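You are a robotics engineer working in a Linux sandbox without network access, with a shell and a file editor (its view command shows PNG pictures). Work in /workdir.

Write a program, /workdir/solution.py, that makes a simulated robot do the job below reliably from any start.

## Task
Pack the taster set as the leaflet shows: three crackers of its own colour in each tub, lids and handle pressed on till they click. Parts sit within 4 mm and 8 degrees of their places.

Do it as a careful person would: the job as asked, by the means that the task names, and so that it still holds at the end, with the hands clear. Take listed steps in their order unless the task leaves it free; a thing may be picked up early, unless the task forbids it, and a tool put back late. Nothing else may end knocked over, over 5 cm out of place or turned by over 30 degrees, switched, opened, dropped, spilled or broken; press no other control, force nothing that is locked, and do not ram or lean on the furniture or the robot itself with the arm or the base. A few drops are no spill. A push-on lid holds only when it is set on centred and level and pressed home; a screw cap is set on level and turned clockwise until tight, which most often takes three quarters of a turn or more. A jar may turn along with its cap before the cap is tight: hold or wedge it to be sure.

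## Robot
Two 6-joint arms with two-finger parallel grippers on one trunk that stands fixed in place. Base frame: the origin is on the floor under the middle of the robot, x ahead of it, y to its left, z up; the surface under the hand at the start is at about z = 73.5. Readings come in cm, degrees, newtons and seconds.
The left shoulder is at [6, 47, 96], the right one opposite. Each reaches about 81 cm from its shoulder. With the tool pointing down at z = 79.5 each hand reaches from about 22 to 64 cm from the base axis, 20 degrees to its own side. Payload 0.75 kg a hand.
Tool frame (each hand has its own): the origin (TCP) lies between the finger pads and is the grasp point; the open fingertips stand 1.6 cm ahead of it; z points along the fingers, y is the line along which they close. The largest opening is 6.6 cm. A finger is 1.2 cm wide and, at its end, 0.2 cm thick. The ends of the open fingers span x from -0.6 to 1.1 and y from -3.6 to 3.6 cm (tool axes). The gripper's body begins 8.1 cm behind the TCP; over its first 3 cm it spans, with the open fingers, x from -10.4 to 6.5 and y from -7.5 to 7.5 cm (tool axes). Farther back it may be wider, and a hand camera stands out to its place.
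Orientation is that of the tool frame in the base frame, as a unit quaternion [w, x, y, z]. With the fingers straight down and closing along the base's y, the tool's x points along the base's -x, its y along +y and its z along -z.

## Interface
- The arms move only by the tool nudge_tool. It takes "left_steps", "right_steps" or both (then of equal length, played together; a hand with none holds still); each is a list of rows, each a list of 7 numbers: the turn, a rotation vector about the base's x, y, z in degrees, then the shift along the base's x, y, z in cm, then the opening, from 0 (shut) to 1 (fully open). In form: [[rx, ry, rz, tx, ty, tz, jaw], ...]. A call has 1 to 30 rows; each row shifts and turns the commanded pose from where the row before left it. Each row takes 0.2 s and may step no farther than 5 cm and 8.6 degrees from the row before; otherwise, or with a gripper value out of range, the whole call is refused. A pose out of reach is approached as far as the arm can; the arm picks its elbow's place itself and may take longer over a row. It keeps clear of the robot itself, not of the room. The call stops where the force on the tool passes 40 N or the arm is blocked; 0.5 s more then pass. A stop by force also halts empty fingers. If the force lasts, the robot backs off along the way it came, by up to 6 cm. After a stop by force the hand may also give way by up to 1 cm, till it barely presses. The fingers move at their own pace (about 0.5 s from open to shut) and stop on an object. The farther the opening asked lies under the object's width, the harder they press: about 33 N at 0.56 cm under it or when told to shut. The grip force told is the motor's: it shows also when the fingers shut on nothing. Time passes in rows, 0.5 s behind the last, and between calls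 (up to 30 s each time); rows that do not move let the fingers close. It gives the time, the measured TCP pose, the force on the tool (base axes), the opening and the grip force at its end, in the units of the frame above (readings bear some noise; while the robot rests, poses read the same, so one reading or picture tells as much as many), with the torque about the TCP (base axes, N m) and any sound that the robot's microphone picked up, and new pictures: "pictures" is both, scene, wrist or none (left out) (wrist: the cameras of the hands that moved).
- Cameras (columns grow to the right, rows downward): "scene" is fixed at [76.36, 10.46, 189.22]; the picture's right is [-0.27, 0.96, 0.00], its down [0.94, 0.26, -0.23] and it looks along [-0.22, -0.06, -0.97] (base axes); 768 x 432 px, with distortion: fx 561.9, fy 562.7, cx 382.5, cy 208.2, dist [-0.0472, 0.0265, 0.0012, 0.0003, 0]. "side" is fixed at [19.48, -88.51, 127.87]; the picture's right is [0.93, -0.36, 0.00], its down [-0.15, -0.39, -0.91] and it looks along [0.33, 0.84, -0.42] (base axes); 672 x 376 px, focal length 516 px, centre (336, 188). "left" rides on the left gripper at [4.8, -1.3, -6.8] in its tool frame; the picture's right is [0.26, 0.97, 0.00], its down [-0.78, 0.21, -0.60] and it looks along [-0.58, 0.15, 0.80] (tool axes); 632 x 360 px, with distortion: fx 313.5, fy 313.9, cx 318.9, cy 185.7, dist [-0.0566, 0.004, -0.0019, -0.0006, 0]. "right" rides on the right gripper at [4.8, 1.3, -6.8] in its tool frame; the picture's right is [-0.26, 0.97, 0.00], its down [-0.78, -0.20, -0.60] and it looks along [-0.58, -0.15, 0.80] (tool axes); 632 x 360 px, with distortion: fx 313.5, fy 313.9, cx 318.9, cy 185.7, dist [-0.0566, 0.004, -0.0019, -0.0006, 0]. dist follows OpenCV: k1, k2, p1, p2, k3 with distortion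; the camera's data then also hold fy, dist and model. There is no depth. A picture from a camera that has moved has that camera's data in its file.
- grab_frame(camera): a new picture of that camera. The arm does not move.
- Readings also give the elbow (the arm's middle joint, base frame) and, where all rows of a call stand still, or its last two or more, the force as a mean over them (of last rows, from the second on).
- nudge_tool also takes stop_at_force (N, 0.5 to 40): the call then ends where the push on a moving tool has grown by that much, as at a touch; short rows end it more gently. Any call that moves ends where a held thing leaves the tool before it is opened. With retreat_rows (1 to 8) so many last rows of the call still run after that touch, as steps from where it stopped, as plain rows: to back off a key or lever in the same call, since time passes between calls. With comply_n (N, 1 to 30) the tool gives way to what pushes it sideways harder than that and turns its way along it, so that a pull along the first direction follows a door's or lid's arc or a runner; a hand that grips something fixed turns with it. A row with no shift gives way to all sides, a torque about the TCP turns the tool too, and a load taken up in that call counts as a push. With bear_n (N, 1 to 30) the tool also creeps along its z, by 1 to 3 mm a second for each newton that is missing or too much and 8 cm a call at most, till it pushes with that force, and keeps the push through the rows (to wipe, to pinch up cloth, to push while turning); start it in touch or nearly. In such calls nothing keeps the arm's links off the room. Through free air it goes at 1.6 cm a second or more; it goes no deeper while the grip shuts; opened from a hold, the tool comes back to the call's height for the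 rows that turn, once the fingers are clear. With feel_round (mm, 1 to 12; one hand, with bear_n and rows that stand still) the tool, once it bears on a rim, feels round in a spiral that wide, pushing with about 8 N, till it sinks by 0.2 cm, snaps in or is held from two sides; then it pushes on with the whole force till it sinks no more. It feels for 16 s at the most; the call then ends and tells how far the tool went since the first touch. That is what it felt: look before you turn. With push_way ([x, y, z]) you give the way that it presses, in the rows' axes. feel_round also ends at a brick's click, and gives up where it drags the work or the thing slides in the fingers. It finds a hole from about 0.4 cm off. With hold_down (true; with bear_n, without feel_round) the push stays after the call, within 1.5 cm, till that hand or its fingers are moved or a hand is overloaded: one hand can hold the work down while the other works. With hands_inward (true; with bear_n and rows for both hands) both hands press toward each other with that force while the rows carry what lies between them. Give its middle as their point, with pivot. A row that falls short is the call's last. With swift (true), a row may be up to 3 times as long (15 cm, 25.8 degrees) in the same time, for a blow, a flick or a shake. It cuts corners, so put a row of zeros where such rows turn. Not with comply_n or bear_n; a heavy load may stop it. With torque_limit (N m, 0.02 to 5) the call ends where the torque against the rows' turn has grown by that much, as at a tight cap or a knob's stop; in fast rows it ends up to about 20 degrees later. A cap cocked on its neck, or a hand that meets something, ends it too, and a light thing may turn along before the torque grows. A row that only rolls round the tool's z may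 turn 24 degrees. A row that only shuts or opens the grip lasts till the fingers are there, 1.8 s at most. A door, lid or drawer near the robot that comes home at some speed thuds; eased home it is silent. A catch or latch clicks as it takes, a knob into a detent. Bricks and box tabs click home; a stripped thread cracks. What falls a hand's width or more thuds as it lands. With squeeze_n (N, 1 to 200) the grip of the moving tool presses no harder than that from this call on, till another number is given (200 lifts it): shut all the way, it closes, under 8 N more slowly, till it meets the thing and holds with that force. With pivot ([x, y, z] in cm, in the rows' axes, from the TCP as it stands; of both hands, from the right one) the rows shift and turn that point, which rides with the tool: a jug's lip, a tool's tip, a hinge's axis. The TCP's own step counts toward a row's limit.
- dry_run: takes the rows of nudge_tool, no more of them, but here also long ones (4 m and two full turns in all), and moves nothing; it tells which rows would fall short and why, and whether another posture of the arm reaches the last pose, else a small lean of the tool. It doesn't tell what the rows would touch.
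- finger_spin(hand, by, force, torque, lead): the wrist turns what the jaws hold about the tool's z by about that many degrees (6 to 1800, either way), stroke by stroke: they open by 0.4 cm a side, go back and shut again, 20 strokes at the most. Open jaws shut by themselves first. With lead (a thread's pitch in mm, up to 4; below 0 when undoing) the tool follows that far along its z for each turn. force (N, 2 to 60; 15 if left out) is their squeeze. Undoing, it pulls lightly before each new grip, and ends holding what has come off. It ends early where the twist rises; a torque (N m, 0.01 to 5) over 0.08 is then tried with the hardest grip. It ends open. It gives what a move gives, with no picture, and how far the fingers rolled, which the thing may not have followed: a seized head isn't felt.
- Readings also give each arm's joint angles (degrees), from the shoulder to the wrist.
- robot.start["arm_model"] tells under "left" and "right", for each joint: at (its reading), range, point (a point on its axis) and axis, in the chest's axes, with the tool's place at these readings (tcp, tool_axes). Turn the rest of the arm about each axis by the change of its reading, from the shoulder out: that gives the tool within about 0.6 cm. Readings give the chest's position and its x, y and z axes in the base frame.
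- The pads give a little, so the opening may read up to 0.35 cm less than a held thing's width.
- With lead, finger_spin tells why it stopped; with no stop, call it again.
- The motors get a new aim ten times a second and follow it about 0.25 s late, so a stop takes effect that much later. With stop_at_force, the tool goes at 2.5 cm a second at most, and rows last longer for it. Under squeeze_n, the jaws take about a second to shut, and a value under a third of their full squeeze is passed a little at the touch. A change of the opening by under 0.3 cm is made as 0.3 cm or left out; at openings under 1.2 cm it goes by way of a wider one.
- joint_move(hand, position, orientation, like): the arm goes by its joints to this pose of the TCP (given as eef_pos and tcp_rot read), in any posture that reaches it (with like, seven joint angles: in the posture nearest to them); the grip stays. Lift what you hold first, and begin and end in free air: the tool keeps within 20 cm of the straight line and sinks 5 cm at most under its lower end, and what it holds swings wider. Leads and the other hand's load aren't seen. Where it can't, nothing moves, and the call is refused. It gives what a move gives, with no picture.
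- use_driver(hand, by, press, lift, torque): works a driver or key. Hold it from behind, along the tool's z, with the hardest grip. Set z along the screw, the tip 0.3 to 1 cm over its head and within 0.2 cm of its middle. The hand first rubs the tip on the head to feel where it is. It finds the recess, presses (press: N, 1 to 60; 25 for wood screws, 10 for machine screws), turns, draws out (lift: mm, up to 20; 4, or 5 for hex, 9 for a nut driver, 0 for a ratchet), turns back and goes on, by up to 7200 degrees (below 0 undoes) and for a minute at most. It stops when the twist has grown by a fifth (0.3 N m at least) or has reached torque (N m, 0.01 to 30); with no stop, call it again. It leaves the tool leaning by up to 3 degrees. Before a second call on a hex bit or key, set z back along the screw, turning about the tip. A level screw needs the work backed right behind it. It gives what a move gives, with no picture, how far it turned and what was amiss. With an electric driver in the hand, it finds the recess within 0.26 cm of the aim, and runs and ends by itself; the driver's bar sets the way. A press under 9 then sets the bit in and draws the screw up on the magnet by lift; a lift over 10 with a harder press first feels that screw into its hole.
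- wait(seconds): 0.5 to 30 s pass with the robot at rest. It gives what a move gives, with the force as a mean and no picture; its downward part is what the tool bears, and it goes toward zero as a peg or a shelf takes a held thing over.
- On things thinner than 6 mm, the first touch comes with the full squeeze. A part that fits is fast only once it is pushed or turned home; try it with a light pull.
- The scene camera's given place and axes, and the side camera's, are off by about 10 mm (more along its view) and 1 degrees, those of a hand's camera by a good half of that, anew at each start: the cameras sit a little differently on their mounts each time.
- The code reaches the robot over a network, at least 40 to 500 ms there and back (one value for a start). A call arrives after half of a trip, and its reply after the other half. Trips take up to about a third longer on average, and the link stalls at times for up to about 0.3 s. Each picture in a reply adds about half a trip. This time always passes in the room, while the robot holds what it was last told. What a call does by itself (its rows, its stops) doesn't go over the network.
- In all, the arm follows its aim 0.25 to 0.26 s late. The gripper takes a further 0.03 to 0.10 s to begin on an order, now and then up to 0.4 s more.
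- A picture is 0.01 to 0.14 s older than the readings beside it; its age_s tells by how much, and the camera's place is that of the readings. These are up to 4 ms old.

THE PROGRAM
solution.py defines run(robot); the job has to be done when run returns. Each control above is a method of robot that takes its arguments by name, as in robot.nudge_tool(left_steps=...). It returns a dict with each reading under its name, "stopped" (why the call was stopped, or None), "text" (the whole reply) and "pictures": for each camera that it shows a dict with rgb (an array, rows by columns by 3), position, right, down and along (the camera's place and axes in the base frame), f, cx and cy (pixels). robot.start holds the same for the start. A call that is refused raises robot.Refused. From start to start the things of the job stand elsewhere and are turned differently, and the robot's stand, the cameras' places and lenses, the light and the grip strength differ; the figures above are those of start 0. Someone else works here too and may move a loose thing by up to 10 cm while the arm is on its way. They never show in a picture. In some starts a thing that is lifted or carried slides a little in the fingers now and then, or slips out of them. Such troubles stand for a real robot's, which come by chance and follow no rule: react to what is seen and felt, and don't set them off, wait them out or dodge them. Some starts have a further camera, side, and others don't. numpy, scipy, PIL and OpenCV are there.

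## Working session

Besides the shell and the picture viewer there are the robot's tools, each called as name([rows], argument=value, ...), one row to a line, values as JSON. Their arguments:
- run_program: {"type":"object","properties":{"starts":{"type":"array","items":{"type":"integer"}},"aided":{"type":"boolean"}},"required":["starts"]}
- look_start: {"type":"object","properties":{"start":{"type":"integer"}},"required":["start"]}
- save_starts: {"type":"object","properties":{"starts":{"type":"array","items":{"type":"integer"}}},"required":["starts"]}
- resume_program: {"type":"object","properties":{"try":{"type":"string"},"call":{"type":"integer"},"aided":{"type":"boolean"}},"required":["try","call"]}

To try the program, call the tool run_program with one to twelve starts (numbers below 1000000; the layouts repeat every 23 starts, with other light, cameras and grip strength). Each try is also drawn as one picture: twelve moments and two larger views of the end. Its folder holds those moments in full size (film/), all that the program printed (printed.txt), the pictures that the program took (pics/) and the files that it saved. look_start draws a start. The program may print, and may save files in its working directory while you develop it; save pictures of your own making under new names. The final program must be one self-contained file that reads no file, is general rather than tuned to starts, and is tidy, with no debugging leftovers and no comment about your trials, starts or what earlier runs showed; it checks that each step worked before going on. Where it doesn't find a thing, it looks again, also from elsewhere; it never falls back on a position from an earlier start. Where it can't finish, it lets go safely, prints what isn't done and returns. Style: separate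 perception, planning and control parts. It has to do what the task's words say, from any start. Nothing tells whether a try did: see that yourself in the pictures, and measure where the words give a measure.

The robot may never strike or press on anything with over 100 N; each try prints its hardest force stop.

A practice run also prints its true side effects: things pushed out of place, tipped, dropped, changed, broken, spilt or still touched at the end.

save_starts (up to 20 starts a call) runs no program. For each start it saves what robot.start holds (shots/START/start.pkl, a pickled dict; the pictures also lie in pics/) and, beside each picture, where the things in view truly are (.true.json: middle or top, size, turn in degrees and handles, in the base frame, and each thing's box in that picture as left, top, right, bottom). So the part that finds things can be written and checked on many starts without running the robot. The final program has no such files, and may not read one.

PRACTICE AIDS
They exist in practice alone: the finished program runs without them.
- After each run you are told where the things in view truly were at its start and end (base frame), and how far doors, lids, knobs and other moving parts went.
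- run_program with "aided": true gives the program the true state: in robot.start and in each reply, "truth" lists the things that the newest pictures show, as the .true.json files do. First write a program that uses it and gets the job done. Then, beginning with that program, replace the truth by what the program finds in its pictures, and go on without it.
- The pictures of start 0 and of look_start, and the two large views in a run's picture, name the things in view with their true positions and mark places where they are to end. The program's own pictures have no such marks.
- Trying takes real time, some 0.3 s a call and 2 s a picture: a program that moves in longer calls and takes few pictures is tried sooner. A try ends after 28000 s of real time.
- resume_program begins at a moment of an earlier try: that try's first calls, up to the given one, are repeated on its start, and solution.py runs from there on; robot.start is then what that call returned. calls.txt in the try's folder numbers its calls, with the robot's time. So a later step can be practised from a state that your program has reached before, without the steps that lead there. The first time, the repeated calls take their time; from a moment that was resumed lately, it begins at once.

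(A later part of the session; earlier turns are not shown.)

```bash
cd /workdir; ls; wc -l src/*; cat src/10_geometry.py
```

```text
__pycache__
dev
pics
runs
shots
solution.py
src
src_old1
src_old2
src_old3
start0
v
  254 src/10_geometry.py
  733 src/20_perception.py
  341 src/30_planning.py
  197 src/40_control.py
  431 src/50_job.py
 1956 total
"""Packs the taster set: tubs into the carrier, crackers into the tubs, then lids and handle.

Lengths are in cm and angles in radians unless a name says otherwise.  Poses are 4 x 4 matrices.
The file has five parts: geometry, perception, planning, control and the job itself.
"""
import itertools
from collections import namedtuple
from functools import partial

import cv2
import numpy as np
from scipy.spatial.transform import Rotation

# ======================================================================================
# Geometry: poses, the arms' kinematics and the sizes of the parts
# ======================================================================================

DEG = np.pi / 180
TABLE = 73.5
UP = np.array([0.0, 0.0, 1.0])
SIDES = ("left", "right")
OTHER = {"left": "right", "right": "left"}
OUTWARD = {"left": 1, "right": -1}


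def unit(v):
    v = np.asarray(v, float)
    return v / (np.linalg.norm(v, axis=-1, keepdims=True) + 1e-12)


def wrap(angle):
    return (angle + np.pi) % (2 * np.pi) - np.pi


def turn(vector):
    """Rotation matrix of a rotation vector."""
    return cv2.Rodrigues(np.asarray(vector, float))[0]


def turn_vector(matrix):
    return Rotation.from_matrix(matrix[:3, :3]).as_rotvec()


def about_y(angle):
    c, s = np.cos(angle), np.sin(angle)
    return np.array([[c, 0, s], [0, 1, 0], [-s, 0, c]])


def about_z(angle):
    c, s = np.cos(angle), np.sin(angle)
    return np.array([[c, -s, 0], [s, c, 0], [0, 0, 1]])


def pose(place=(0, 0, 0), axes=None):
    out = np.eye(4)
    out[:3, 3] = place
    if axes is not None:
        out[:3, :3] = axes
    return out


def inverse(frame):
    return pose(-frame[:3, :3].T @ frame[:3, 3], frame[:3, :3].T)


def apply(frame, points):
    return np.asarray(points, float) @ frame[:3, :3].T + frame[:3, 3]


def shifted(frame, shift):
    return pose(frame[:3, 3] + shift, frame[:3, :3])


def raised(frame, height):
    return shifted(frame, UP * height)


def nudged(frame, step):
    """The frame shifted by step[:3] and turned about its origin by step[3:], in outer axes."""
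    return pose(frame[:3, 3] + step[:3], turn(step[3:]) @ frame[:3, :3])


def difference(frame, other):
    """The step that takes `other` to `frame`."""
    return np.r_[frame[:3, 3] - other[:3, 3], turn_vector(frame[:3, :3] @ other[:3, :3].T)]


def strides(start, goal, length, angle):
    """Evenly spaced poses on the straight way to the goal, no farther apart than a length and an angle."""
    step = difference(goal, start)
    count = int(max(1, np.ceil(np.linalg.norm(step[:3]) / length), np.ceil(np.linalg.norm(step[3:]) / angle)))
    return [nudged(start, step * (k + 1) / count) for k in range(count)]


def heading(frame):
    return np.arctan2(frame[1, 0], frame[0, 0])


def tilt(frame):
    return np.arccos(np.clip(frame[2, 2], -1, 1))


def standing(x, y, yaw=0.0, z=TABLE):
    return pose((x, y, z), about_z(yaw))


def righted(frame):
    """The frame turned about its origin, the shortest way, till it stands upright."""
    return nudged(frame, np.r_[0, 0, 0, unit(np.cross(frame[:3, 2], UP)) * tilt(frame)])


def gap(a, b):
    """Distance between two frames as seen from above."""
    return np.linalg.norm(a[:2, 3] - b[:2, 3])


SHOULDER = {"left": np.array([6.0, 47.0, 96.0]), "right": np.array([6.0, -47.0, 96.0])}
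UPPER_ARM = np.array([5.955, 0.0, 30.0])
FOREARM = 30.0
WRIST_TO_TCP = 19.96
TOOL_DOWN = np.diag([-1.0, 1.0, -1.0])


def links(side, q):
    """Joint axes, a point on each, and the tool's pose, for six joint angles."""
    upper = about_z(q[0]) @ about_y(q[1])
    fore = upper @ about_y(q[2])
    rolled = fore @ about_z(q[3])
    hand = rolled @ about_y(q[4]) @ about_z(q[5])
    elbow = SHOULDER[side] + upper @ UPPER_ARM
    wrist = elbow + fore[:, 2] * FOREARM
    axes = np.array([UP, upper[:, 1], upper[:, 1], fore[:, 2], rolled[:, 1], hand[:, 2]])
    points = np.array([SHOULDER[side], SHOULDER[side], elbow, wrist, wrist, wrist])
    return axes, points, pose(wrist + hand[:, 2] * WRIST_TO_TCP, hand)


def forward(side, q):
    return links(side, q)[2]


def wrist_reach(side, tool):
    return np.linalg.norm(tool[:3, 3] - tool[:3, 2] * WRIST_TO_TCP - SHOULDER[side])


def joints_for(side, tool):
    """Joint angles (elbow up) for a tool pose; a pose too far away gives the stretched arm."""
    wrist = tool[:3, 3] - tool[:3, 2] * WRIST_TO_TCP - SHOULDER[side]
    upper, crook = np.linalg.norm(UPPER_ARM), np.arctan2(UPPER_ARM[0], UPPER_ARM[2])
    bend = np.arccos(np.clip((wrist @ wrist - upper ** 2 - FOREARM ** 2) / (2 * upper * FOREARM), -1, 1))
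    waist = np.arctan2(wrist[1], wrist[0])
    shoulder = (np.arctan2(np.hypot(*wrist[:2]), wrist[2]) - crook
                - np.arctan2(FOREARM * np.sin(bend), upper + FOREARM * np.cos(bend)))
    m = (about_z(waist) @ about_y(shoulder + bend + crook)).T @ tool[:3, :3]
    return np.array([waist, shoulder, bend + crook, np.arctan2(m[1, 2], m[0, 2]),
                     np.arccos(np.clip(m[2, 2], -1, 1)), np.arctan2(m[2, 1], -m[2, 0])])


def gravity_torques(side, q):
    """What the arm's own weight asks of each joint, in N m."""
    axes, points, tool = links(side, q)
    shoulder, elbow, wrist = points[1:4]
    masses = ((0.79, 0.3 * shoulder + 0.7 * elbow, 2), (0.32, 0.65 * elbow + 0.35 * wrist, 3),
              (0.41, 0.15 * elbow + 0.85 * wrist, 4), (0.11, wrist + tool[:3, 2] * 4.7, 5),
              (0.75, wrist + tool[:3, :3] @ [-1.5, 0, 10], 6))
    torques = np.zeros(6)
    for mass, centre, count in masses:
        lever = centre - points[:count]
        torques[:count] += 0.0981 * mass * (lever[:, 0] * axes[:count, 1] - lever[:, 1] * axes[:count, 0])
    return torques


JOINT_STIFFNESS = np.array([300.0, 300.0, 280.0, 45.0, 55.0, 45.0])
JOINT_SAG = np.array([0, 0.125, 0.125, 0.45, 0.3, 0]) * DEG
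JOINT_FRICTION = np.array([0.05, 0.19, 0.16, 0.16, 0.21, 0.13]) * DEG
FRICTION_GROWTH = 0.064 * DEG


def command_for(side, q, ways):
    """The pose to command so that joints going these ways (-1 to 1) get to `q` despite weight and friction."""
    torques = gravity_torques(side, q)
    return forward(side, q - JOINT_SAG * torques + ways * (JOINT_FRICTION + FRICTION_GROWTH * np.abs(torques)))


def give(side, tool, point, force):
    """The step by which the soft joints let the tool yield to a force at a point."""
    axes, points, _ = links(side, joints_for(side, tool))
    angles = np.cross(axes, point - points) @ force / 100 / JOINT_STIFFNESS
    return angles @ np.c_[np.cross(axes, tool[:3, 3] - points), axes]


class ArmModel:
    """Links an arm's readings to where its hand and camera really are."""

    def __init__(self, side):
        self.side = side
        self.offsets = np.zeros(6)
        self.flex = np.zeros(6)
        self.mount = np.eye(4)

    def true_pose(self, q):
        return forward(self.side, q + self.offsets + self.flex * gravity_torques(self.side, q))

    def readings_for(self, tool):
        q = joints_for(self.side, tool) - self.offsets
        return q - self.flex * gravity_torques(self.side, q)


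def read_joints(reply, side):
    """Joint angles from the tool's read pose, which is finer than the joint readings."""
    w, x, y, z = reply[side + "_tcp_rot"]
    return joints_for(side, pose(reply[side + "_eef_pos"], Rotation.from_quat([x, y, z, w]).as_matrix()))


COLOURS = ("green", "orange", "red")

# The carrier's frame lies on the table under its middle; x runs from the green socket to the red.
PLATE = (13.2, 4.16, 0.7)
SOCKET_X = {"green": -7.23, "orange": 0.0, "red": 7.23}
RING_OUTER, RING_INNER, RING_TOP = 2.896, 2.414, 2.4
DISC_RADIUS = 2.0
BOSS_X, BOSS_OUTER, BOSS_INNER, BOSS_TOP = 11.85, 1.034, 0.52, 2.44

# Tubs, lids and crackers have their frames in the middle of their undersides.
TUB_HEIGHT, TUB_RADIUS, TUB_FOOT, TUB_FLOOR = 7.17, 2.57, 2.15, 0.4
TUB_RIM = (2.513, 7.19)
TUB_BAND = ((2.478, 4.97), (2.53, 6.12))
LID_HEIGHT, LID_RADIUS, LID_OVERLAP = 1.15, 2.85, 0.75
CRACKER_HEIGHT, CRACKER_RADIUS = 1.65, 1.5
CRACKER_PROFILE = ((0.62, 0.05), (1.06, 0.25), (1.47, 0.75), (1.47, 0.85), (1.06, 1.35), (0.62, 1.55))
TRAY_FLOOR = TABLE + 0.4
LID_ON_TUB = pose(UP * (TUB_HEIGHT - LID_OVERLAP))

# The handle's frame lies midway between the ends of its legs, with x along the bar.
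HANDLE_HEIGHT, HANDLE_RADIUS, HANDLE_BEND = 11.3, 0.47, 2.25
HANDLE_GRIP, GRIP_CORNER = (4.2, 0.75, 0.64), 0.2
PEGS = np.array([[-BOSS_X, 0, 0], [BOSS_X, 0, 0]])
STAND = (13.47, 2.42, 0.8)
HANDLE_IN_STAND = 0.84

# Each thing's rough shape, as upright posts along its x axis: x, radius and height.
SHAPES = {"tub": [(0, TUB_RADIUS, TUB_HEIGHT)],
          "lid": [(0, LID_RADIUS, LID_HEIGHT)],
          "cracker": [(0, CRACKER_RADIUS, CRACKER_HEIGHT)],
          "carrier": [(x, 4.5, PLATE[2]) for x in np.linspace(-10, 10, 9)]
          + [(x, RING_OUTER, RING_TOP) for x in SOCKET_X.values()] + [(x, BOSS_OUTER, BOSS_TOP) for x in PEGS[:, 0]],
          "handle": [(x, 0.8, HANDLE_HEIGHT + HANDLE_GRIP[2]) for x in np.linspace(-BOSS_X, BOSS_X, 21)],
          "stand": [(x, 2.6, STAND[2]) for x in np.linspace(-12, 12, 11)] + [(x, 1.1, 1.9) for x in PEGS[:, 0]]}

# A finger in tool axes: its end, and how its edges run per cm toward the wrist.
TIP_Z, TIP_FRONT, TIP_BACK, TIP_THICKNESS = 1.7, 0.87, -0.11, 0.228
PAD_X = (TIP_FRONT + TIP_BACK) / 2
OUTER_EDGE = np.array([0.204, 0.427, -1.0])
INNER_EDGE = np.array([-0.362, 0.1, -1.0])
FULL_OPENING = 6.6
```

```bash
cd /workdir; sed -n 1,420p src/20_perception.py
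```

```text
# ======================================================================================
# Perception: pictures, edge fits, calibration and finding the parts
# ======================================================================================

HUES = {"green": (85, 155), "orange": (13, 31), "red": (-9, 12), "pink": (-50, -10), "wood": (22, 44),
        "table": (65, 200)}
TINTS = {"green": (-0.75, 0.45, -0.5), "orange": (0.75, -0.05, -0.7), "red": (0.8, -0.5, -0.3),
         "pink": (0.65, -0.75, 0.1), "dark": (-0.58, -0.58, -0.58), "clear": (0.55, 0.3, 0.75),
         "green band": (-0.77, 0.1, -0.63), "orange band": (0.2, -0.4, -0.89), "red band": (0.25, -0.77, -0.58)}


def sample(image, pixels):
    """Bilinear samples of an image at an array of (column, row) pairs."""
    pixels = np.asarray(pixels, np.float32)
    grid = pixels.reshape(-1, pixels.shape[-2], 2)
    out = cv2.remap(image, grid[..., 0], grid[..., 1], cv2.INTER_LINEAR, borderMode=cv2.BORDER_REPLICATE)
    return out.reshape(pixels.shape[:-1] + image.shape[2:])


def told_camera(picture):
    """The camera's pose as the robot tells it."""
    u, _, vt = np.linalg.svd(np.array([picture["right"], picture["down"], picture["along"]], float).T)
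    return pose(picture["position"], u @ vt)


class View:
    """A picture with its lens, the camera's pose and a map of what the robot itself hides."""

    def __init__(self, picture, frame):
        self.rgb = np.asarray(picture["rgb"], np.float32)
        self.height, self.width = self.rgb.shape[:2]
        self.focal = np.array([picture["f"], picture.get("fy", picture["f"])])
        self.centre = np.array([picture["cx"], picture["cy"]])
        self.lens = np.array(picture.get("dist", np.zeros(5)), float)
        self.frame = frame
        self.hue, self.saturation, self.value = cv2.split(
            cv2.cvtColor(cv2.GaussianBlur(self.rgb, (0, 0), 0.8) / 255, cv2.COLOR_RGB2HSV))
        self.hue[self.hue > 240] -= 360
        self.hidden = np.zeros(self.value.shape, np.uint8)

    @property
    def eye(self):
        return self.frame[:3, 3]

    def pixels(self, local):
        """Where points given in the camera's own axes show in the picture."""
        depth = np.maximum(local[..., 2], 1e-2)
        x, y = local[..., 0] / depth, local[..., 1] / depth
        k1, k2, p1, p2, k3 = self.lens
        r2 = np.minimum(x * x + y * y, 3.0)
        gain = 1 + r2 * (k1 + r2 * (k2 + r2 * k3))
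        return np.stack([x * gain + 2 * p1 * x * y + p2 * (r2 + 2 * x * x),
                         y * gain + p1 * (r2 + 2 * y * y) + 2 * p2 * x * y], -1) * self.focal + self.centre

    def project(self, points):
        return self.pixels((np.asarray(points) - self.eye) @ self.frame[:3, :3])

    def within(self, pixels, margin=0):
        return np.all((pixels > margin) & (pixels < [self.width - 1 - margin, self.height - 1 - margin]), -1)

    def clear(self, pixels):
        return self.within(pixels) & (sample(self.hidden, pixels) == 0)

    def purity(self, colour):
        """The saturation where the picture has a colour, and zero elsewhere."""
        low, high = HUES[colour]
        return self.saturation * ((self.hue > low) & (self.hue < high) & (self.value > 0.1))

    def coloured(self, colour, least=0.36):
        return (self.purity(colour) > least).astype(np.float32)

    def hide_robot(self, breadth):
        """Marks black patches at least `breadth` pixels across as hidden."""
        black = ((self.value < 0.27) & (self.saturation * self.value < 0.06)).astype(np.uint8)
        self.hidden |= cv2.morphologyEx(black, cv2.MORPH_OPEN, np.ones((breadth, breadth), np.uint8))

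    def hide(self, points):
        """Marks what lies behind a solid with these corners as hidden."""
        hull = cv2.convexHull(np.round(self.project(points)).astype(np.int32))
        cv2.fillConvexPoly(self.hidden, hull, 1)


class WristView(View):
    """A hand camera's picture; its pose follows the arm's calibration."""

    def __init__(self, reply, model):
        super().__init__(reply["pictures"][model.side], None)
        self.model = model
        self.q = read_joints(reply, model.side)
        self.opening = reply[model.side + "_gripper_width"]
        self.refresh()
        for side in (-1, 1):
            tip = np.array([TIP_FRONT, self.opening / 2, TIP_Z])
            outer, back = tip + [0, TIP_THICKNESS, 0], tip + [TIP_BACK - TIP_FRONT, 0, 0]
            corners = np.array([outer + 6 * OUTER_EDGE, outer + 3 * OUTER_EDGE, outer, tip, back,
                                back + 3 * INNER_EDGE, back + 6.5 * INNER_EDGE]) * [1, side, 1]
            outline = self.project(apply(self.tool, corners))
            below = [[outline[-1, 0], 2000], [outline[0, 0] + side * 600, 2000], outline[0] + [side * 600, 0]]
            cv2.fillPoly(self.hidden, [np.round(np.vstack([outline, below])).astype(np.int32)], 1)
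        self.hidden = cv2.dilate(self.hidden, np.ones((5, 5), np.uint8))

    def refresh(self):
        self.tool = self.model.true_pose(self.q)
        self.frame = self.tool @ self.model.mount


# ---- Fitting a part's edges to pictures ----

class Edges:
    """Points along edges of a part, in its own frame.

    `tint` is the way the colour changes on crossing the edge toward `inside`; without it any
    change counts.  With `width` the points lie on a line of that width and tint instead.  A
    `shaded` part is told from what is behind it by its colour alone, however dark that is.
    """

    def __init__(self, points, tangents, keep=slice(None), tint=None, inside=(0, 0, 0), width=0.0, shaded=False):
        self.points, self.tangents = points[keep], tangents[keep]
        self.inside = np.broadcast_to(np.asarray(inside, float), points.shape)[keep]
        self.tint, self.width, self.shaded = tint, width, shaded


def circle(radius, z, count, x=0.0):
    angle = (np.arange(count) + 0.5) * 2 * np.pi / count
    out = np.c_[np.cos(angle), np.sin(angle), np.zeros(count)]
    return radius * out + [x, 0, z], np.cross(UP, out)


def segment(start, end, count):
    start, end = np.asarray(start, float), np.asarray(end, float)
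    return start + np.outer((np.arange(count) + 0.5) / count, end - start), np.tile(unit(end - start), (count, 1))


def joined(pieces):
    return tuple(np.vstack(part) for part in zip(*pieces))


def faces_eye(points, tangents, eye):
    """Whether the upright wall under a counter-clockwise edge is turned toward the eye."""
    return np.sum((eye - points) * np.cross(tangents, UP), 1) > 0


def behind_wall(points, eye, x, inner, outer, low, high):
    """Whether an upright tube at (x, 0) lies between each point and the eye."""
    rays = eye - points
    along = (np.linspace(low, high, 12) - points[:, 2:]) / rays[:, 2:]
    radius = np.hypot(points[:, :1] + along * rays[:, :1] - x, points[:, 1:2] + along * rays[:, 1:2])
    ahead = along > 1e-3
    return (np.where(ahead, radius, np.inf).min(1) < outer) & (np.where(ahead, radius, -np.inf).max(1) > inner)


def find_edges(view, frame, edges, reach):
    """Looks across each edge point, `reach` pixels either way.

    Returns the points that were found, their pixels, the normals there and their weights, and the
    number of points that were open to view.
    """
    nothing = np.zeros((0, 3)), np.zeros((0, 2)), np.zeros((0, 2)), np.zeros(0), 0
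    if not len(edges.points):
        return nothing
    world = apply(frame, edges.points)
    pixels = view.project(world)
    tangent = unit(view.project(apply(frame, edges.points + 0.01 * edges.tangents)) - pixels)
    normal = tangent[:, ::-1] * [-1, 1]
    inward = view.project(apply(frame, edges.points + 0.02 * (edges.inside - edges.points))) - pixels
    normal *= np.where(np.sum(normal * inward, 1) < 0, -1, 1)[:, None]
    ends = pixels[:, None] + np.linspace(-1, 1, 5)[:, None] * normal[:, None] * min(reach, 6)
    seen = view.clear(ends).all(1)
    if not seen.any():
        return nothing
    points, pixels, tangent, normal = edges.points[seen], pixels[seen], tangent[seen], normal[seen]

    flank = 3
    if edges.width:
        flank += int(round(edges.width * view.focal[0] / np.linalg.norm(world.mean(0) - view.eye))) + 1
    offsets = np.arange(-2 * reach - flank, 2 * reach + flank + 1) / 2
    line = pixels[:, None] + offsets[:, None] * normal[:, None]
    image = view.rgb
    if edges.shaded:
        solid = cv2.morphologyEx(view.purity(edges.tint), cv2.MORPH_CLOSE, np.ones((5, 5), np.uint8))
        image = np.clip(solid, 0.3, 0.65)[..., None] * np.float32(TINTS[edges.tint]) * 200
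    profile = sum(sample(image, line + along * tangent[:, None]) for along in (-1, 0, 1)) / 3

    def at(shift):
        return profile[:, flank + shift:len(offsets) - flank + shift]

    if edges.width:
        middle = (at(-1) + at(0) + at(1)) / 3
        sides = np.stack([middle - at(-flank), middle - at(flank)]) @ TINTS[edges.tint]
        strength = 2 * sides.mean(0) + 2 * sides.min(0)
    else:
        change = at(2) + at(1) - at(-1) - at(-2)
        strength = np.linalg.norm(change, axis=-1) if edges.tint is None else change @ TINTS[edges.tint]
    offsets = offsets[flank:-flank]
    peak = (strength[:, 1:-1] >= strength[:, :-2]) & (strength[:, 1:-1] >= strength[:, 2:])
    best = np.argmax(peak * strength[:, 1:-1] * np.exp(-0.4 * (offsets[1:-1] / reach) ** 2), 1)
    rows = np.arange(len(points))
    before, top, after = (strength[rows, best + k] for k in range(3))
    offset = offsets[best + 1] + 0.25 * np.clip((before - after) / np.minimum(before - 2 * top + after, -1e-6), -1, 1)
    found = peak[rows, best] & (top > 12)
    return (points[found], (pixels + offset[:, None] * normal)[found], normal[found],
            np.clip(top[found] / 50, 0, 1), len(points))


class Fit:
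    """A fitted pose, what the edges alone tell of it, and how many edge points agree with it."""

    def __init__(self, frame, information, agreeing, open_to_view):
        self.frame, self.information, self.agreeing = frame, information, agreeing
        self.share = agreeing / max(open_to_view, 1)

    def good(self, points, share):
        return self.agreeing >= points and self.share >= share


FREE = np.r_[[3.0] * 3, [0.2] * 3]
UPRIGHT = np.array([3.0, 3.0, 0.2, 1e-5, 1e-5, 0.2])


def fit_edges(views, guess, outline, spread, reaches=(8, 5, 3, 2)):
    """Moves a part from `guess` till its edges match the views.

    `outline(eye)` lists the edges seen from a point of the part's frame; `spread` says how far
    the guess may be off in each of the six ways.
    """
    frame, prior = guess, np.diag(1 / np.square(spread))
    for reach in reaches:
        marks = [(view, *find_edges(view, frame, edges, reach))
                 for view in views for edges in outline(apply(inverse(frame), view.eye))]
        open_to_view = sum(mark[-1] for mark in marks)
        marks = [mark for mark in marks if len(mark[1])]
        if not marks:
            return Fit(frame, np.zeros((6, 6)), 0, open_to_view)
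        weight = np.concatenate([mark[4] for mark in marks])

        def misses(candidate):
            return np.concatenate([np.sum((view.project(apply(candidate, points)) - pixels) * normals, 1)
                                   for view, points, pixels, normals, _, _ in marks])

        miss = misses(frame)
        slope = np.stack([(misses(nudged(frame, step)) - miss) / 1e-4 for step in np.eye(6) * 1e-4], 1)
        off, step = difference(frame, guess), np.zeros(6)
        for scale in np.geomspace(reach, max(reach / 5, 0.5), 8):
            robust = weight / (1 + ((miss + slope @ step) / scale) ** 2)
            information = (slope.T * robust) @ slope / max(reach / 2, 1.0) ** 2
            pull = (slope.T * robust) @ miss / max(reach / 2, 1.0) ** 2
            step = -np.linalg.solve(information + prior, pull + prior @ off)
        frame = nudged(frame, step)
    return Fit(frame, information, int(np.sum(np.abs(misses(frame)) < 0.6 * reaches[-1])), open_to_view)


def finger_edges(opening):
    pieces = []
    for side in (-1, 1):
        flip = np.array([1, side, 1])
        front = np.array([TIP_FRONT, opening / 2 + 0.015, TIP_Z])
        back, outer = front + [TIP_BACK - TIP_FRONT, 0, 0], front + [0, TIP_THICKNESS, 0]
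        lines = ((outer + 0.15 * OUTER_EDGE, outer + 4 * OUTER_EDGE, 30),
                 (0.85 * front + 0.15 * back, 0.15 * front + 0.85 * back, 10),
                 (back + 0.15 * INNER_EDGE, back + 5 * INNER_EDGE, 30))
        pieces.append(Edges(*joined(segment(a * flip, b * flip, n) for a, b, n in lines), tint="dark",
                            inside=(0, side * (opening / 2 + 0.5), -0.5)))
    return pieces


def carrier_edges(eye, filled=()):
    """The carrier's edges in sight of the eye, with tubs standing in the `filled` sockets."""
    length, width, top = PLATE
    corners = [(-length, -width), (length, -width), (length, width), (-length, width)]
    pieces = []
    for k in range(4):
        points, tangents = segment(corners[k] + (top,), corners[(k + 1) % 4] + (top,), (50, 16)[k % 2])
        patched = (k == 0) & (np.abs((points[:, 0] + 3.6) % 7.2 - 3.6) < 2.2) & (np.abs(points[:, 0]) < 10)
        keep = ~patched & ~faces_eye(points, tangents, eye)
        pieces.append((points[keep], tangents[keep]))
    rim = joined(pieces)
    pieces = []
    for colour, x in SOCKET_X.items():
        pieces += [circle(RING_OUTER, RING_TOP, 32, x), segment((x - 2, -3.18, top), (x + 2, -3.18, top), 10)]
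        pieces += [segment((x + end, -3.2, top), (x + end, -4.1, top), 4) for end in (-2.01, 2.01)]
        if colour not in filled:
            pieces += [circle(RING_INNER, RING_TOP, 32, x), circle(DISC_RADIUS, top, 40, x)]
    for x in (-BOSS_X, BOSS_X):
        pieces += [circle(BOSS_OUTER, BOSS_TOP, 12, x), circle(BOSS_INNER, BOSS_TOP, 10, x)]

    def in_sight(points):
        hidden = np.zeros(len(points), bool)
        for colour, x in SOCKET_X.items():
            hidden |= behind_wall(points, eye, x, RING_INNER - 0.1, RING_OUTER + 0.1, top, RING_TOP - 0.01)
            if colour in filled:
                hidden |= behind_wall(points, eye, x, 0, TUB_RADIUS + 0.2, RING_TOP, TUB_HEIGHT + 1.2)
        for x in (-BOSS_X, BOSS_X):
            hidden |= behind_wall(points, eye, x, 0, BOSS_OUTER + 0.1, top, BOSS_TOP - 0.01)
        return ~hidden

    details = joined(pieces)
    return [Edges(*rim, in_sight(rim[0]), "pink"), Edges(*details, in_sight(details[0]))]


def lid_edges(eye, colour):
    """The lid's outline: of each of its two rims, the part that lies beyond the other."""
    pieces = []
    for radius, z, way in ((LID_RADIUS - 0.035, LID_HEIGHT, 1), (LID_RADIUS, 0, -1)):
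        points, tangents = circle(radius, z, 72)
        keep = faces_eye(points, tangents, eye) != (way * (eye[2] - z) > 0)
        pieces.append((points[keep], tangents[keep]))
    return [Edges(*joined(pieces), tint=colour, inside=(0, 0, LID_HEIGHT / 2))]


def tub_edges(eye, colour):
    """The bright rim and both edges of the band, which also shows through the wall."""
    pieces = [Edges(*circle(*TUB_RIM, 72), tint="clear", width=0.12)]
    for (radius, z), way in zip(TUB_BAND, (1, -1)):
        points, tangents = circle(radius, z, 60)
        breadth = np.sum(unit(eye - points) * np.cross(tangents, UP), 1)
        pieces.append(Edges(points, tangents, np.abs(breadth) > 0.15, colour + " band", points + way * UP))
    return pieces


def cracker_edges(eye, colour):
    points = np.vstack([circle(radius, z, 48)[0] for radius, z in CRACKER_PROFILE])
    middle = UP * CRACKER_HEIGHT / 2
    ray = unit(middle - eye)
    across = unit(np.cross(ray, [0.6, 0.8, 0]))
    outward = circle(1, 0, 40)[0][:, :2] @ [across, np.cross(ray, across)]
    flat = (points - eye) / ((points - eye) @ ray)[:, None]
    return [Edges(points[np.argmax(flat @ outward.T, 0)], np.cross(ray, outward), tint=colour, inside=middle, shaded=True)]


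def handle_edges(eye, sunk=0.0):
    """The handle's outline, without the lowest `sunk` cm of its legs."""
    length, half_width, half_height = HANDLE_GRIP
    angle = (np.arange(8) + 0.5) * np.pi / 16
    x, z = BOSS_X - HANDLE_BEND, HANDLE_HEIGHT - HANDLE_BEND
    pieces = []
    for end in (-1, 1):
        pieces += [segment((end * BOSS_X, 0, sunk + 0.5), (end * BOSS_X, 0, z), 24),
                   segment((end * x, 0, HANDLE_HEIGHT), (end * (length + 0.5), 0, HANDLE_HEIGHT), 12),
                   (np.c_[end * (x + HANDLE_BEND * np.cos(angle)), 0 * angle, z + HANDLE_BEND * np.sin(angle)],
                    np.c_[-end * np.sin(angle), 0 * angle, np.cos(angle)])]
    middle, tangents = joined(pieces)
    across = unit(np.cross(tangents, eye - middle)) * HANDLE_RADIUS
    pieces = [Edges(middle + way * across, tangents, tint="pink", inside=middle) for way in (-1, 1)]
    middle, tangents = segment((0.4 - length, 0, HANDLE_HEIGHT), (length - 0.4, 0, HANDLE_HEIGHT), 20)
    across = unit(np.cross(tangents, eye - middle))
    corner = np.sign(across) * [0, half_width - GRIP_CORNER, half_height - GRIP_CORNER] + GRIP_CORNER * across
    return pieces + [Edges(middle + way * corner, tangents, tint="pink", inside=middle) for way in (-1, 1)]


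def stand_edges(eye):
    length, width, top = STAND
    corners = [(-length, -width, top), (length, -width, top), (length, width, top), (-length, width, top)]
    points, tangents = joined(segment(corners[k], corners[(k + 1) % 4], (40, 10)[k % 2]) for k in range(4))
    points[faces_eye(points, tangents, eye), 2] = 0.16
    return [Edges(points, tangents, tint="orange", inside=(0, 0, top / 2))]


# ---- Calibration ----

def find_mount(reply, side):
    """The hand camera's pose in the tool's frame, from the outlines of the open fingers."""
    picture = reply["pictures"][side]
    told = inverse(forward(side, read_joints(reply, side))) @ told_camera(picture)
    view = View(picture, told)
    edges = finger_edges(reply[side + "_gripper_width"])
    dark = cv2.GaussianBlur((view.value < 0.28).astype(np.float32), (0, 0), 3)
    shifts = np.array(list(itertools.product(np.arange(-1.8, 1.81, 0.2), repeat=3)))
    score = 0
    for finger in edges:
        inward = unit(np.cross(finger.tangents, finger.points - view.eye)) * 0.15
        inward *= np.sign(np.sum(inward * (finger.inside - finger.points), 1))[:, None]
        for way in (1, -1):
            score = score + way * sample(dark, view.project(finger.points + way * inward + shifts[:, None])).sum(1)
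    view.frame = shifted(told, -shifts[np.argmax(score)])
    fit = fit_edges([view], np.eye(4), lambda eye: edges, np.r_[[0.6] * 3, [0.6 * DEG] * 3], (12, 8, 4, 2, 2))
    return inverse(fit.frame) @ view.frame if fit.good(70, 0.6) else None


class Calibration:
    """Learns the arms' joint offsets and flex from pictures of the carrier lying on the table."""

    OFFSET_SPREAD = np.array([1.0, 1.0, 1.0, 2.5, 2.5, 2.5]) * DEG
    FLEX_SPREAD = np.array([1e-3, 0.04, 0.08, 0.35, 0.3, 1e-3]) * DEG
    WOBBLE = np.r_[[0.03] * 3, [0.1 * DEG] * 3]

    def __init__(self, models):
        self.models = models
        self.places = []
        self.sightings = []

    def new_place(self, carrier):
        """Later sightings are of the carrier lying near this pose."""
        self.places.append(np.r_[carrier[:2, 3], heading(carrier)])

    @property
    def carrier(self):
        return standing(*self.places[-1])

    def add(self, view, fit):
        covariance = np.linalg.inv(fit.information / 6 + np.diag(1 / FREE ** 2)) + np.diag(self.WOBBLE ** 2)
        self.sightings.append((view.model, view.q, inverse(view.frame) @ fit.frame, len(self.places) - 1,
                               np.linalg.cholesky(np.linalg.inv(covariance)).T))

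    def solve(self):
        models = list(self.models.values())

        def misses(x):
            for model, values in zip(models, x[:24].reshape(2, 12)):
                model.offsets = values[:6] * self.OFFSET_SPREAD
                model.flex = values[6:] * self.FLEX_SPREAD
            places = [standing(*place) for place in x[24:].reshape(-1, 3)]
            return np.concatenate([x[:24]] + [
                weights @ difference(model.true_pose(q) @ model.mount @ seen, places[place])
                for model, q, seen, place, weights in self.sightings])

        x = np.concatenate([np.r_[model.offsets / self.OFFSET_SPREAD, model.flex / self.FLEX_SPREAD]
                            for model in models] + self.places)
        for _ in range(2):
```

```bash
cd /workdir; sed -n 420,733p src/20_perception.py
```

```text
        for _ in range(2):
            miss = misses(x)
            slope = np.stack([(misses(x + step) - miss) / 1e-5 for step in np.eye(len(x)) * 1e-5], 1)
            weight = np.ones(len(miss))
            for _ in range(8):
                step = -np.linalg.solve((slope.T * weight) @ slope + 1e-6 * np.eye(len(x)), (slope.T * weight) @ miss)
                weight[24:] = 1 / np.hypot(1, (miss + slope @ step)[24:] / 2)
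            x = x + step
        self.places = list(x[24:].reshape(-1, 3))
        return misses(x)[24:].reshape(-1, 6)


# ---- Searching the table ----

WORK_AREA = (np.array([18.0, -62.0]), np.array([82.0, 62.0]))
FARTHEST = 74.5


def around(frame, distance):
    return frame[:2, 3] - distance, frame[:2, 3] + distance


class TableMap:
    """Views laid flat onto a level plane, as a grid of cells over an area and a border round it."""

    def __init__(self, views, z, area, border, cell):
        self.views, self.cell = views, cell
        x, y = np.meshgrid(*(np.arange(low - border, high + border, cell) for low, high in zip(*area)), indexing="ij")
        self.points = np.stack([x, y, np.full(x.shape, z)], -1)
        self.inside = np.all((self.points[..., :2] > area[0]) & (self.points[..., :2] < area[1]), -1)
        self.pixels = [view.project(self.points) for view in views]
        self.weights = []
        for view, pixels in zip(views, self.pixels):
            distance = np.linalg.norm(self.points - view.eye, axis=-1)
            self.weights.append((view.clear(pixels) & (view.eye[2] - z > 0.2 * distance)) / distance ** 4)
        self.seen = (sum(self.weights) > 0).astype(np.float32)

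    def share(self, colour, least=0.36):
        """How much of each cell shows a colour, with the nearer views counting more."""
        shown = sum(sample(view.coloured(colour, least), pixels) * weight
                    for view, pixels, weight in zip(self.views, self.pixels, self.weights))
        return (shown / (sum(self.weights) + 1e-20)).astype(np.float32)

    def banded(self, colour):
        """How much more of a colour each cell shows than the places above and below it."""
        total, weights = 0, 1e-20
        for view, pixels, weight in zip(self.views, self.pixels, self.weights):
            vivid = np.clip((view.purity(colour) - 0.2) / 0.3, 0, 1)
            beside = np.maximum(*(sample(vivid, view.project(self.points + UP * rise)) for rise in (-1.3, 1.3)))
            weight = weight * np.minimum(1 - unit(self.points - view.eye)[..., 2] ** 2, 0.4) ** 2
            total, weights = total + weight * np.maximum(sample(vivid, pixels) - beside, 0), weights + weight
        return (total / weights).astype(np.float32)

    def stencil(self, radius, yaw=0.0):
        """How far each cell of a square lies from its middle, along and across a heading."""
        steps = np.arange(-np.ceil(radius / self.cell), np.ceil(radius / self.cell) + 1) * self.cell
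        x, y = np.meshgrid(steps, steps, indexing="ij")
        return x * np.cos(yaw) + y * np.sin(yaw), y * np.cos(yaw) - x * np.sin(yaw)

    def mean(self, layer, stencil):
        """The mean of a layer under a stencil, for every cell; it fades where little was seen."""
        stencil = (stencil / stencil.sum()).astype(np.float32)
        total, seen = (cv2.filter2D(image, -1, stencil, borderType=cv2.BORDER_CONSTANT) for image in (layer, self.seen))
        return total / np.maximum(seen, 0.65)

    def best(self, score, yaw=0.0):
        cell = np.unravel_index(np.argmax(np.where(self.inside, score, -9)), score.shape)
        return float(score[cell]), standing(*self.points[cell][:2], yaw)


def first(pair):
    return pair[0]


def search_carrier(views, area, headings):
    """The score and pose of the best match for the carrier: 1 is a perfect match."""
    flat = TableMap(views, TABLE + PLATE[2], area, 16, 0.4)
    pink = flat.share("pink", 0.28)
    discs = {colour: flat.mean(flat.share(colour) - 0.5 * pink, np.hypot(*flat.stencil(1.6)) < 1.6) for colour in COLOURS}
    matches = []
    for yaw in headings:
        along, across = flat.stencil(15.5, yaw)
        beyond = np.maximum(np.abs(along) - PLATE[0], np.abs(across) - PLATE[1])
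        sockets = np.min([np.hypot(along - x, across) for x in SOCKET_X.values()], 0) < RING_INNER
        score = 0.75 * (flat.mean(pink, (beyond < 0) & ~sockets) - flat.mean(pink, (beyond > 0.4) & (beyond < 2)))
        for colour, x in SOCKET_X.items():
            cells = np.round(np.array([np.cos(yaw), np.sin(yaw)]) * x / flat.cell).astype(int)
            score += np.roll(discs[colour], -cells, (0, 1)) / 12
        matches.append(flat.best(score, yaw))
    return max(matches, key=first)


def search_stand(views, area):
    """The score and pose of the best match for the handle's stand; its x points to the left."""
    flat = TableMap(views, TABLE + STAND[2], area, 16, 0.4)
    wood = flat.share("wood")
    matches = []
    for yaw in np.arange(0, 180, 4) * DEG:
        along, across = flat.stencil(15.5, yaw)
        beyond = np.maximum(np.abs(along) - STAND[0], np.abs(across) - STAND[1])
        matches.append(flat.best(flat.mean(wood, beyond < 0) - flat.mean(wood, (beyond > 0.4) & (beyond < 2)), yaw))
    return max(matches, key=first)


# A round part shows its colour at a height, between two radii, and none of it beyond a third.
Look = namedtuple("Look", "height inner outer blank least_score edges reaches")
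LOOKS = {"tub": Look(5.55, 2.2, 2.75, 3.8, 0.05, tub_edges, (16, 10, 6, 3, 2)),
         "lid": Look(0.8, 0.0, 2.6, 3.8, 0.55, lid_edges, (16, 10, 6, 3, 2)),
         "cracker": Look(1.2, 0.0, 1.3, 2.2, 0.45, cracker_edges, (14, 10, 7, 5))}


class Part:
    """A thing on the table; `frame` is where it was last seen."""

    def __init__(self, kind, colour):
        self.kind, self.colour, self.frame = kind, colour, None
        self.shape = np.array(SHAPES[kind])
        self.radius, self.height = self.shape[:, 1:].max(0)
        self.packed, self.failures = False, 0

    def __str__(self):
        return f"{self.colour} {self.kind}"

    def fit(self, views, guess, spread):
        look = LOOKS[self.kind]
        return fit_edges(views, guess, partial(look.edges, colour=self.colour), spread, look.reaches)

    def corners(self):
        """Points round the part's outside, in its own frame."""
        return np.vstack([circle(radius, z, 12, x)[0] for x, radius, top in self.shape for z in (0, top / 2, top)])


def search_parts(views, kind, colour, area):
    """Poses of what looks like a part of this kind and colour, the best match first."""
    look = LOOKS[kind]
    flat = TableMap(views, TABLE + look.height, area, 5, 0.25)
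    layer = flat.banded(colour) if kind == "tub" else flat.share(colour)
    radius = np.hypot(*flat.stencil(look.blank + 0.7))
    score = flat.mean(layer, (radius >= look.inner) & (radius < look.outer))
    score -= 1.5 * flat.mean(layer, (radius > look.blank) & (radius < look.blank + 0.7))
    if look.inner:
        score -= flat.mean(layer, radius < 1.2)
    score = cv2.GaussianBlur(score, (0, 0), 0.8)
    matches = []
    while len(matches) < 8 and flat.best(score)[0] > look.least_score:
        matches.append(flat.best(score)[1])
        score[np.linalg.norm(flat.points[..., :2] - matches[-1][:2, 3], axis=-1) < look.blank + 0.5] = -9
    return matches


def floor_under(view, frame):
    """The height of what a cracker lies on, told by the colour round it: table, carrier or tray."""
    ring = view.project(apply(standing(*frame[:2, 3]), circle(2.3, 0.4, 24)[0]))
    ring = ring[view.clear(ring)]
    if len(ring):
        for colour, least, z in (("table", 0.05, TABLE), ("pink", 0.28, TABLE + PLATE[2])):
            if sample(view.coloured(colour, least), ring).mean() > 0.5:
                return z
    return TRAY_FLOOR


def confirm(views, part, guess):
    """The exact pose of a part that stands near the guess, if one of the nearest views shows it."""
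    middle = apply(guess, circle(part.radius, part.height, 12)[0])
    showing = [view for view in views if view.clear(view.project(middle)).mean() > 0.4]
    for view in sorted(showing, key=lambda view: np.linalg.norm(view.eye - guess[:3, 3]))[:3]:
        spread = UPRIGHT
        if part.kind == "cracker":
            guess, spread = standing(*guess[:2, 3], z=floor_under(view, guess)), np.r_[1, 1, 0.06, 1e-5, 1e-5, 1e-5]
        fit = part.fit([view], guess, spread)
        if fit.good(50 if part.kind == "tub" else 18, 0.55) and gap(fit.frame, guess) < 2.5:
            return fit.frame
    return None


def locate_carrier(view, guess, filled):
    """The carrier's fit in a view, if it lies within about a hand's width of the guess."""
    edges = partial(carrier_edges, filled=filled)
    fit = fit_edges([view], guess, edges, np.r_[[0.5] * 3, [1.5 * DEG] * 3])
    if not fit.good(40, 0.8):
        turns = np.arange(-48, 49, 4) if filled else np.arange(0, 360, 4)
        match = search_carrier([view], around(guess, 13), heading(guess) + turns * DEG)[1]
        fit = max(fit, fit_edges([view], match, edges, FREE, (12, 8, 5, 3, 2, 2)), key=lambda fit: fit.share)
    return fit if fit.good(40, 0.65) else None


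def locate_held(view, part, held):
    """A part's pose in the tool's frame; it may have slid or turned in the fingers since `held`."""
    expected = view.tool @ held
    if part.kind == "cracker":
        fit = part.fit([view], expected, np.r_[0.5, 0.5, 0.08, [3 * DEG] * 3])
        return inverse(view.tool) @ fit.frame if fit.good(8, 0.6) else held
    spread = np.r_[[1.0] * 3, [(8 if part.kind == "tub" else 3) * DEG] * 3]
    fit = part.fit([view], expected, spread)
    if not fit.good(30, 0.75):
        pad = pose((PAD_X, 0, TIP_Z - 0.5))
        slips = [pad @ pose((x, 0, z), about_y(angle * DEG)) @ inverse(pad)
                 for x, z, angle in itertools.product((-0.7, 0, 0.7), (0, 0.7), range(-42, 43, 14))]
        fit = max((part.fit([view], view.tool @ slip @ held, spread) for slip in slips), key=lambda fit: fit.agreeing)
    return inverse(view.tool) @ fit.frame if fit.good(30, 0.5) else None


def locate_seated(view, tub, socket):
    """The pose of a tub that stands in its socket, where it has a little play."""
    fit = tub.fit([view], socket, np.r_[0.4, 0.4, 0.06, [0.7 * DEG] * 3])
    return fit.frame if fit.good(40, 0.55) and gap(fit.frame, socket) < 0.9 else None


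def locate_handle(views, guess, spread, sunk=0.0):
    fit = fit_edges(views, guess, partial(handle_edges, sunk=sunk), spread, (16, 10, 6, 3, 2))
    return fit.frame if fit.good(60, 0.55) else None


def locate_over_carrier(views, tools, carrier, held):
    """The carrier's pose, and the handle's in the tool that held it while the views were taken.

    Each camera is first set right by the carrier, so that the two agree far better than either
    agrees with the arms.
    """
    edges = partial(carrier_edges, filled=COLOURS)
    fit = fit_edges(views, carrier, edges, np.r_[0.5, 0.5, 0.03, 1e-4, 1e-4, 0.02])
    if not fit.good(100, 0.65):
        return None, None
    for view, tool in zip(views, tools):
        own = fit_edges([view], fit.frame, edges, np.r_[[0.08] * 3, [0.15 * DEG] * 3], (4, 3, 2))
        view.frame = inverse(tool) @ fit.frame @ inverse(own.frame) @ view.frame
    return fit.frame, locate_handle(views, held, np.r_[[0.6] * 3, [2.5 * DEG] * 3])


class Bench:
    """What is known of the things on the table."""

    def __init__(self):
        self.carrier, self.handle, self.stand = Part("carrier", "pink"), Part("handle", "pink"), Part("stand", "wood")
        self.tubs = {colour: Part("tub", colour) for colour in COLOURS}
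        self.lids = {colour: Part("lid", colour) for colour in COLOURS}
        self.crackers = [Part("cracker", colour) for _ in range(3) for colour in COLOURS]
        self.clutter = None

    @property
    def parts(self):
        return [*self.tubs.values(), *self.crackers, *self.lids.values()]

    @property
    def things(self):
        return [thing for thing in (self.carrier, self.handle, self.stand, *self.parts) if thing.frame is not None]

    @property
    def loose(self):
        return [part for part in self.parts if part.frame is not None and not part.packed]

    @property
    def filled(self):
        return [colour for colour, tub in self.tubs.items() if tub.packed]

    def socket(self, colour):
        return self.carrier.frame @ pose((SOCKET_X[colour], 0, PLATE[2]))

    def moving_with(self, thing):
        """A thing and, if it is the carrier, all that is packed in it."""
        return [other for other in self.things if other is thing or other.packed and thing is self.carrier]

    def move_carrier(self, frame):
        for part in self.moving_with(self.carrier):
            if part is not self.carrier:
                part.frame = frame @ inverse(self.carrier.frame) @ part.frame
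        self.carrier.frame = frame

    def could_be(self, part, frame):
        """Whether a match is in reach, and not a piece of the carrier, the stand, the leaflet or another part."""
        if min(gap(frame, pose(shoulder)) for shoulder in SHOULDER.values()) > FARTHEST:
            return False
        x, y, _ = np.abs(apply(inverse(self.carrier.frame), frame[:3, 3]))
        if part.kind == "cracker":
            taken = min(np.hypot(x - at, y) for at in SOCKET_X.values()) < RING_OUTER + 0.6
        else:
            taken = x < PLATE[0] and y < PLATE[1]
        if self.stand.frame is not None:
            along, ahead, _ = apply(inverse(self.stand.frame), frame[:3, 3])
            taken |= abs(along) < STAND[0] and ahead < STAND[1]
        return not taken and all(other is part or gap(other.frame, frame) > other.radius + 1 for other in self.loose)

    def pick_out(self, views, part, matches):
        """The pose of the first match that turns out to be the part."""
        frames = (confirm(views, part, match) for match in matches if self.could_be(part, match))
        return next((frame for frame in frames if frame is not None), None)

    def find_again(self, view, part):
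        """The pose of a loose part in a close view, at or round its last place."""
        matches = search_parts([view], part.kind, part.colour, around(part.frame, 12))
        return self.pick_out([view], part, sorted(matches, key=partial(gap, part.frame)) + [part.frame])

    def take_stock(self, views):
        """Enters the loose things that the views show, and maps what else covers the table."""
        score, stand = search_stand(views, WORK_AREA)
        if score > 0.5:
            self.stand.frame = stand
            if self.handle.frame is None:
                self.handle.frame = raised(stand, HANDLE_IN_STAND)
        missing = [part for part in self.parts if not part.packed]
        for part in missing:
            part.frame = None
        matches = {key: search_parts(views, *key, WORK_AREA) for key in {(part.kind, part.colour) for part in missing}}
        for part in sorted(missing, key=lambda part: -part.radius):
            part.frame = self.pick_out(views, part, matches[part.kind, part.colour])
        for view in views:
            view.hide_robot(17)
        flat = TableMap(views, TABLE + 0.3, WORK_AREA, 0, 1.5)
        cells = flat.points[(flat.share("table", 0.05) < 0.35) & (flat.seen > 0)]
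        keep = (np.abs(apply(inverse(self.carrier.frame), cells))[:, :2] - PLATE[:2]).max(1) > 3
        for part in self.parts:
            if part.frame is not None and part.kind != "cracker":
                keep &= np.linalg.norm(cells[:, :2] - part.frame[:2, 3], axis=1) > part.radius + part.height + 1
        self.clutter = cells[keep]
```

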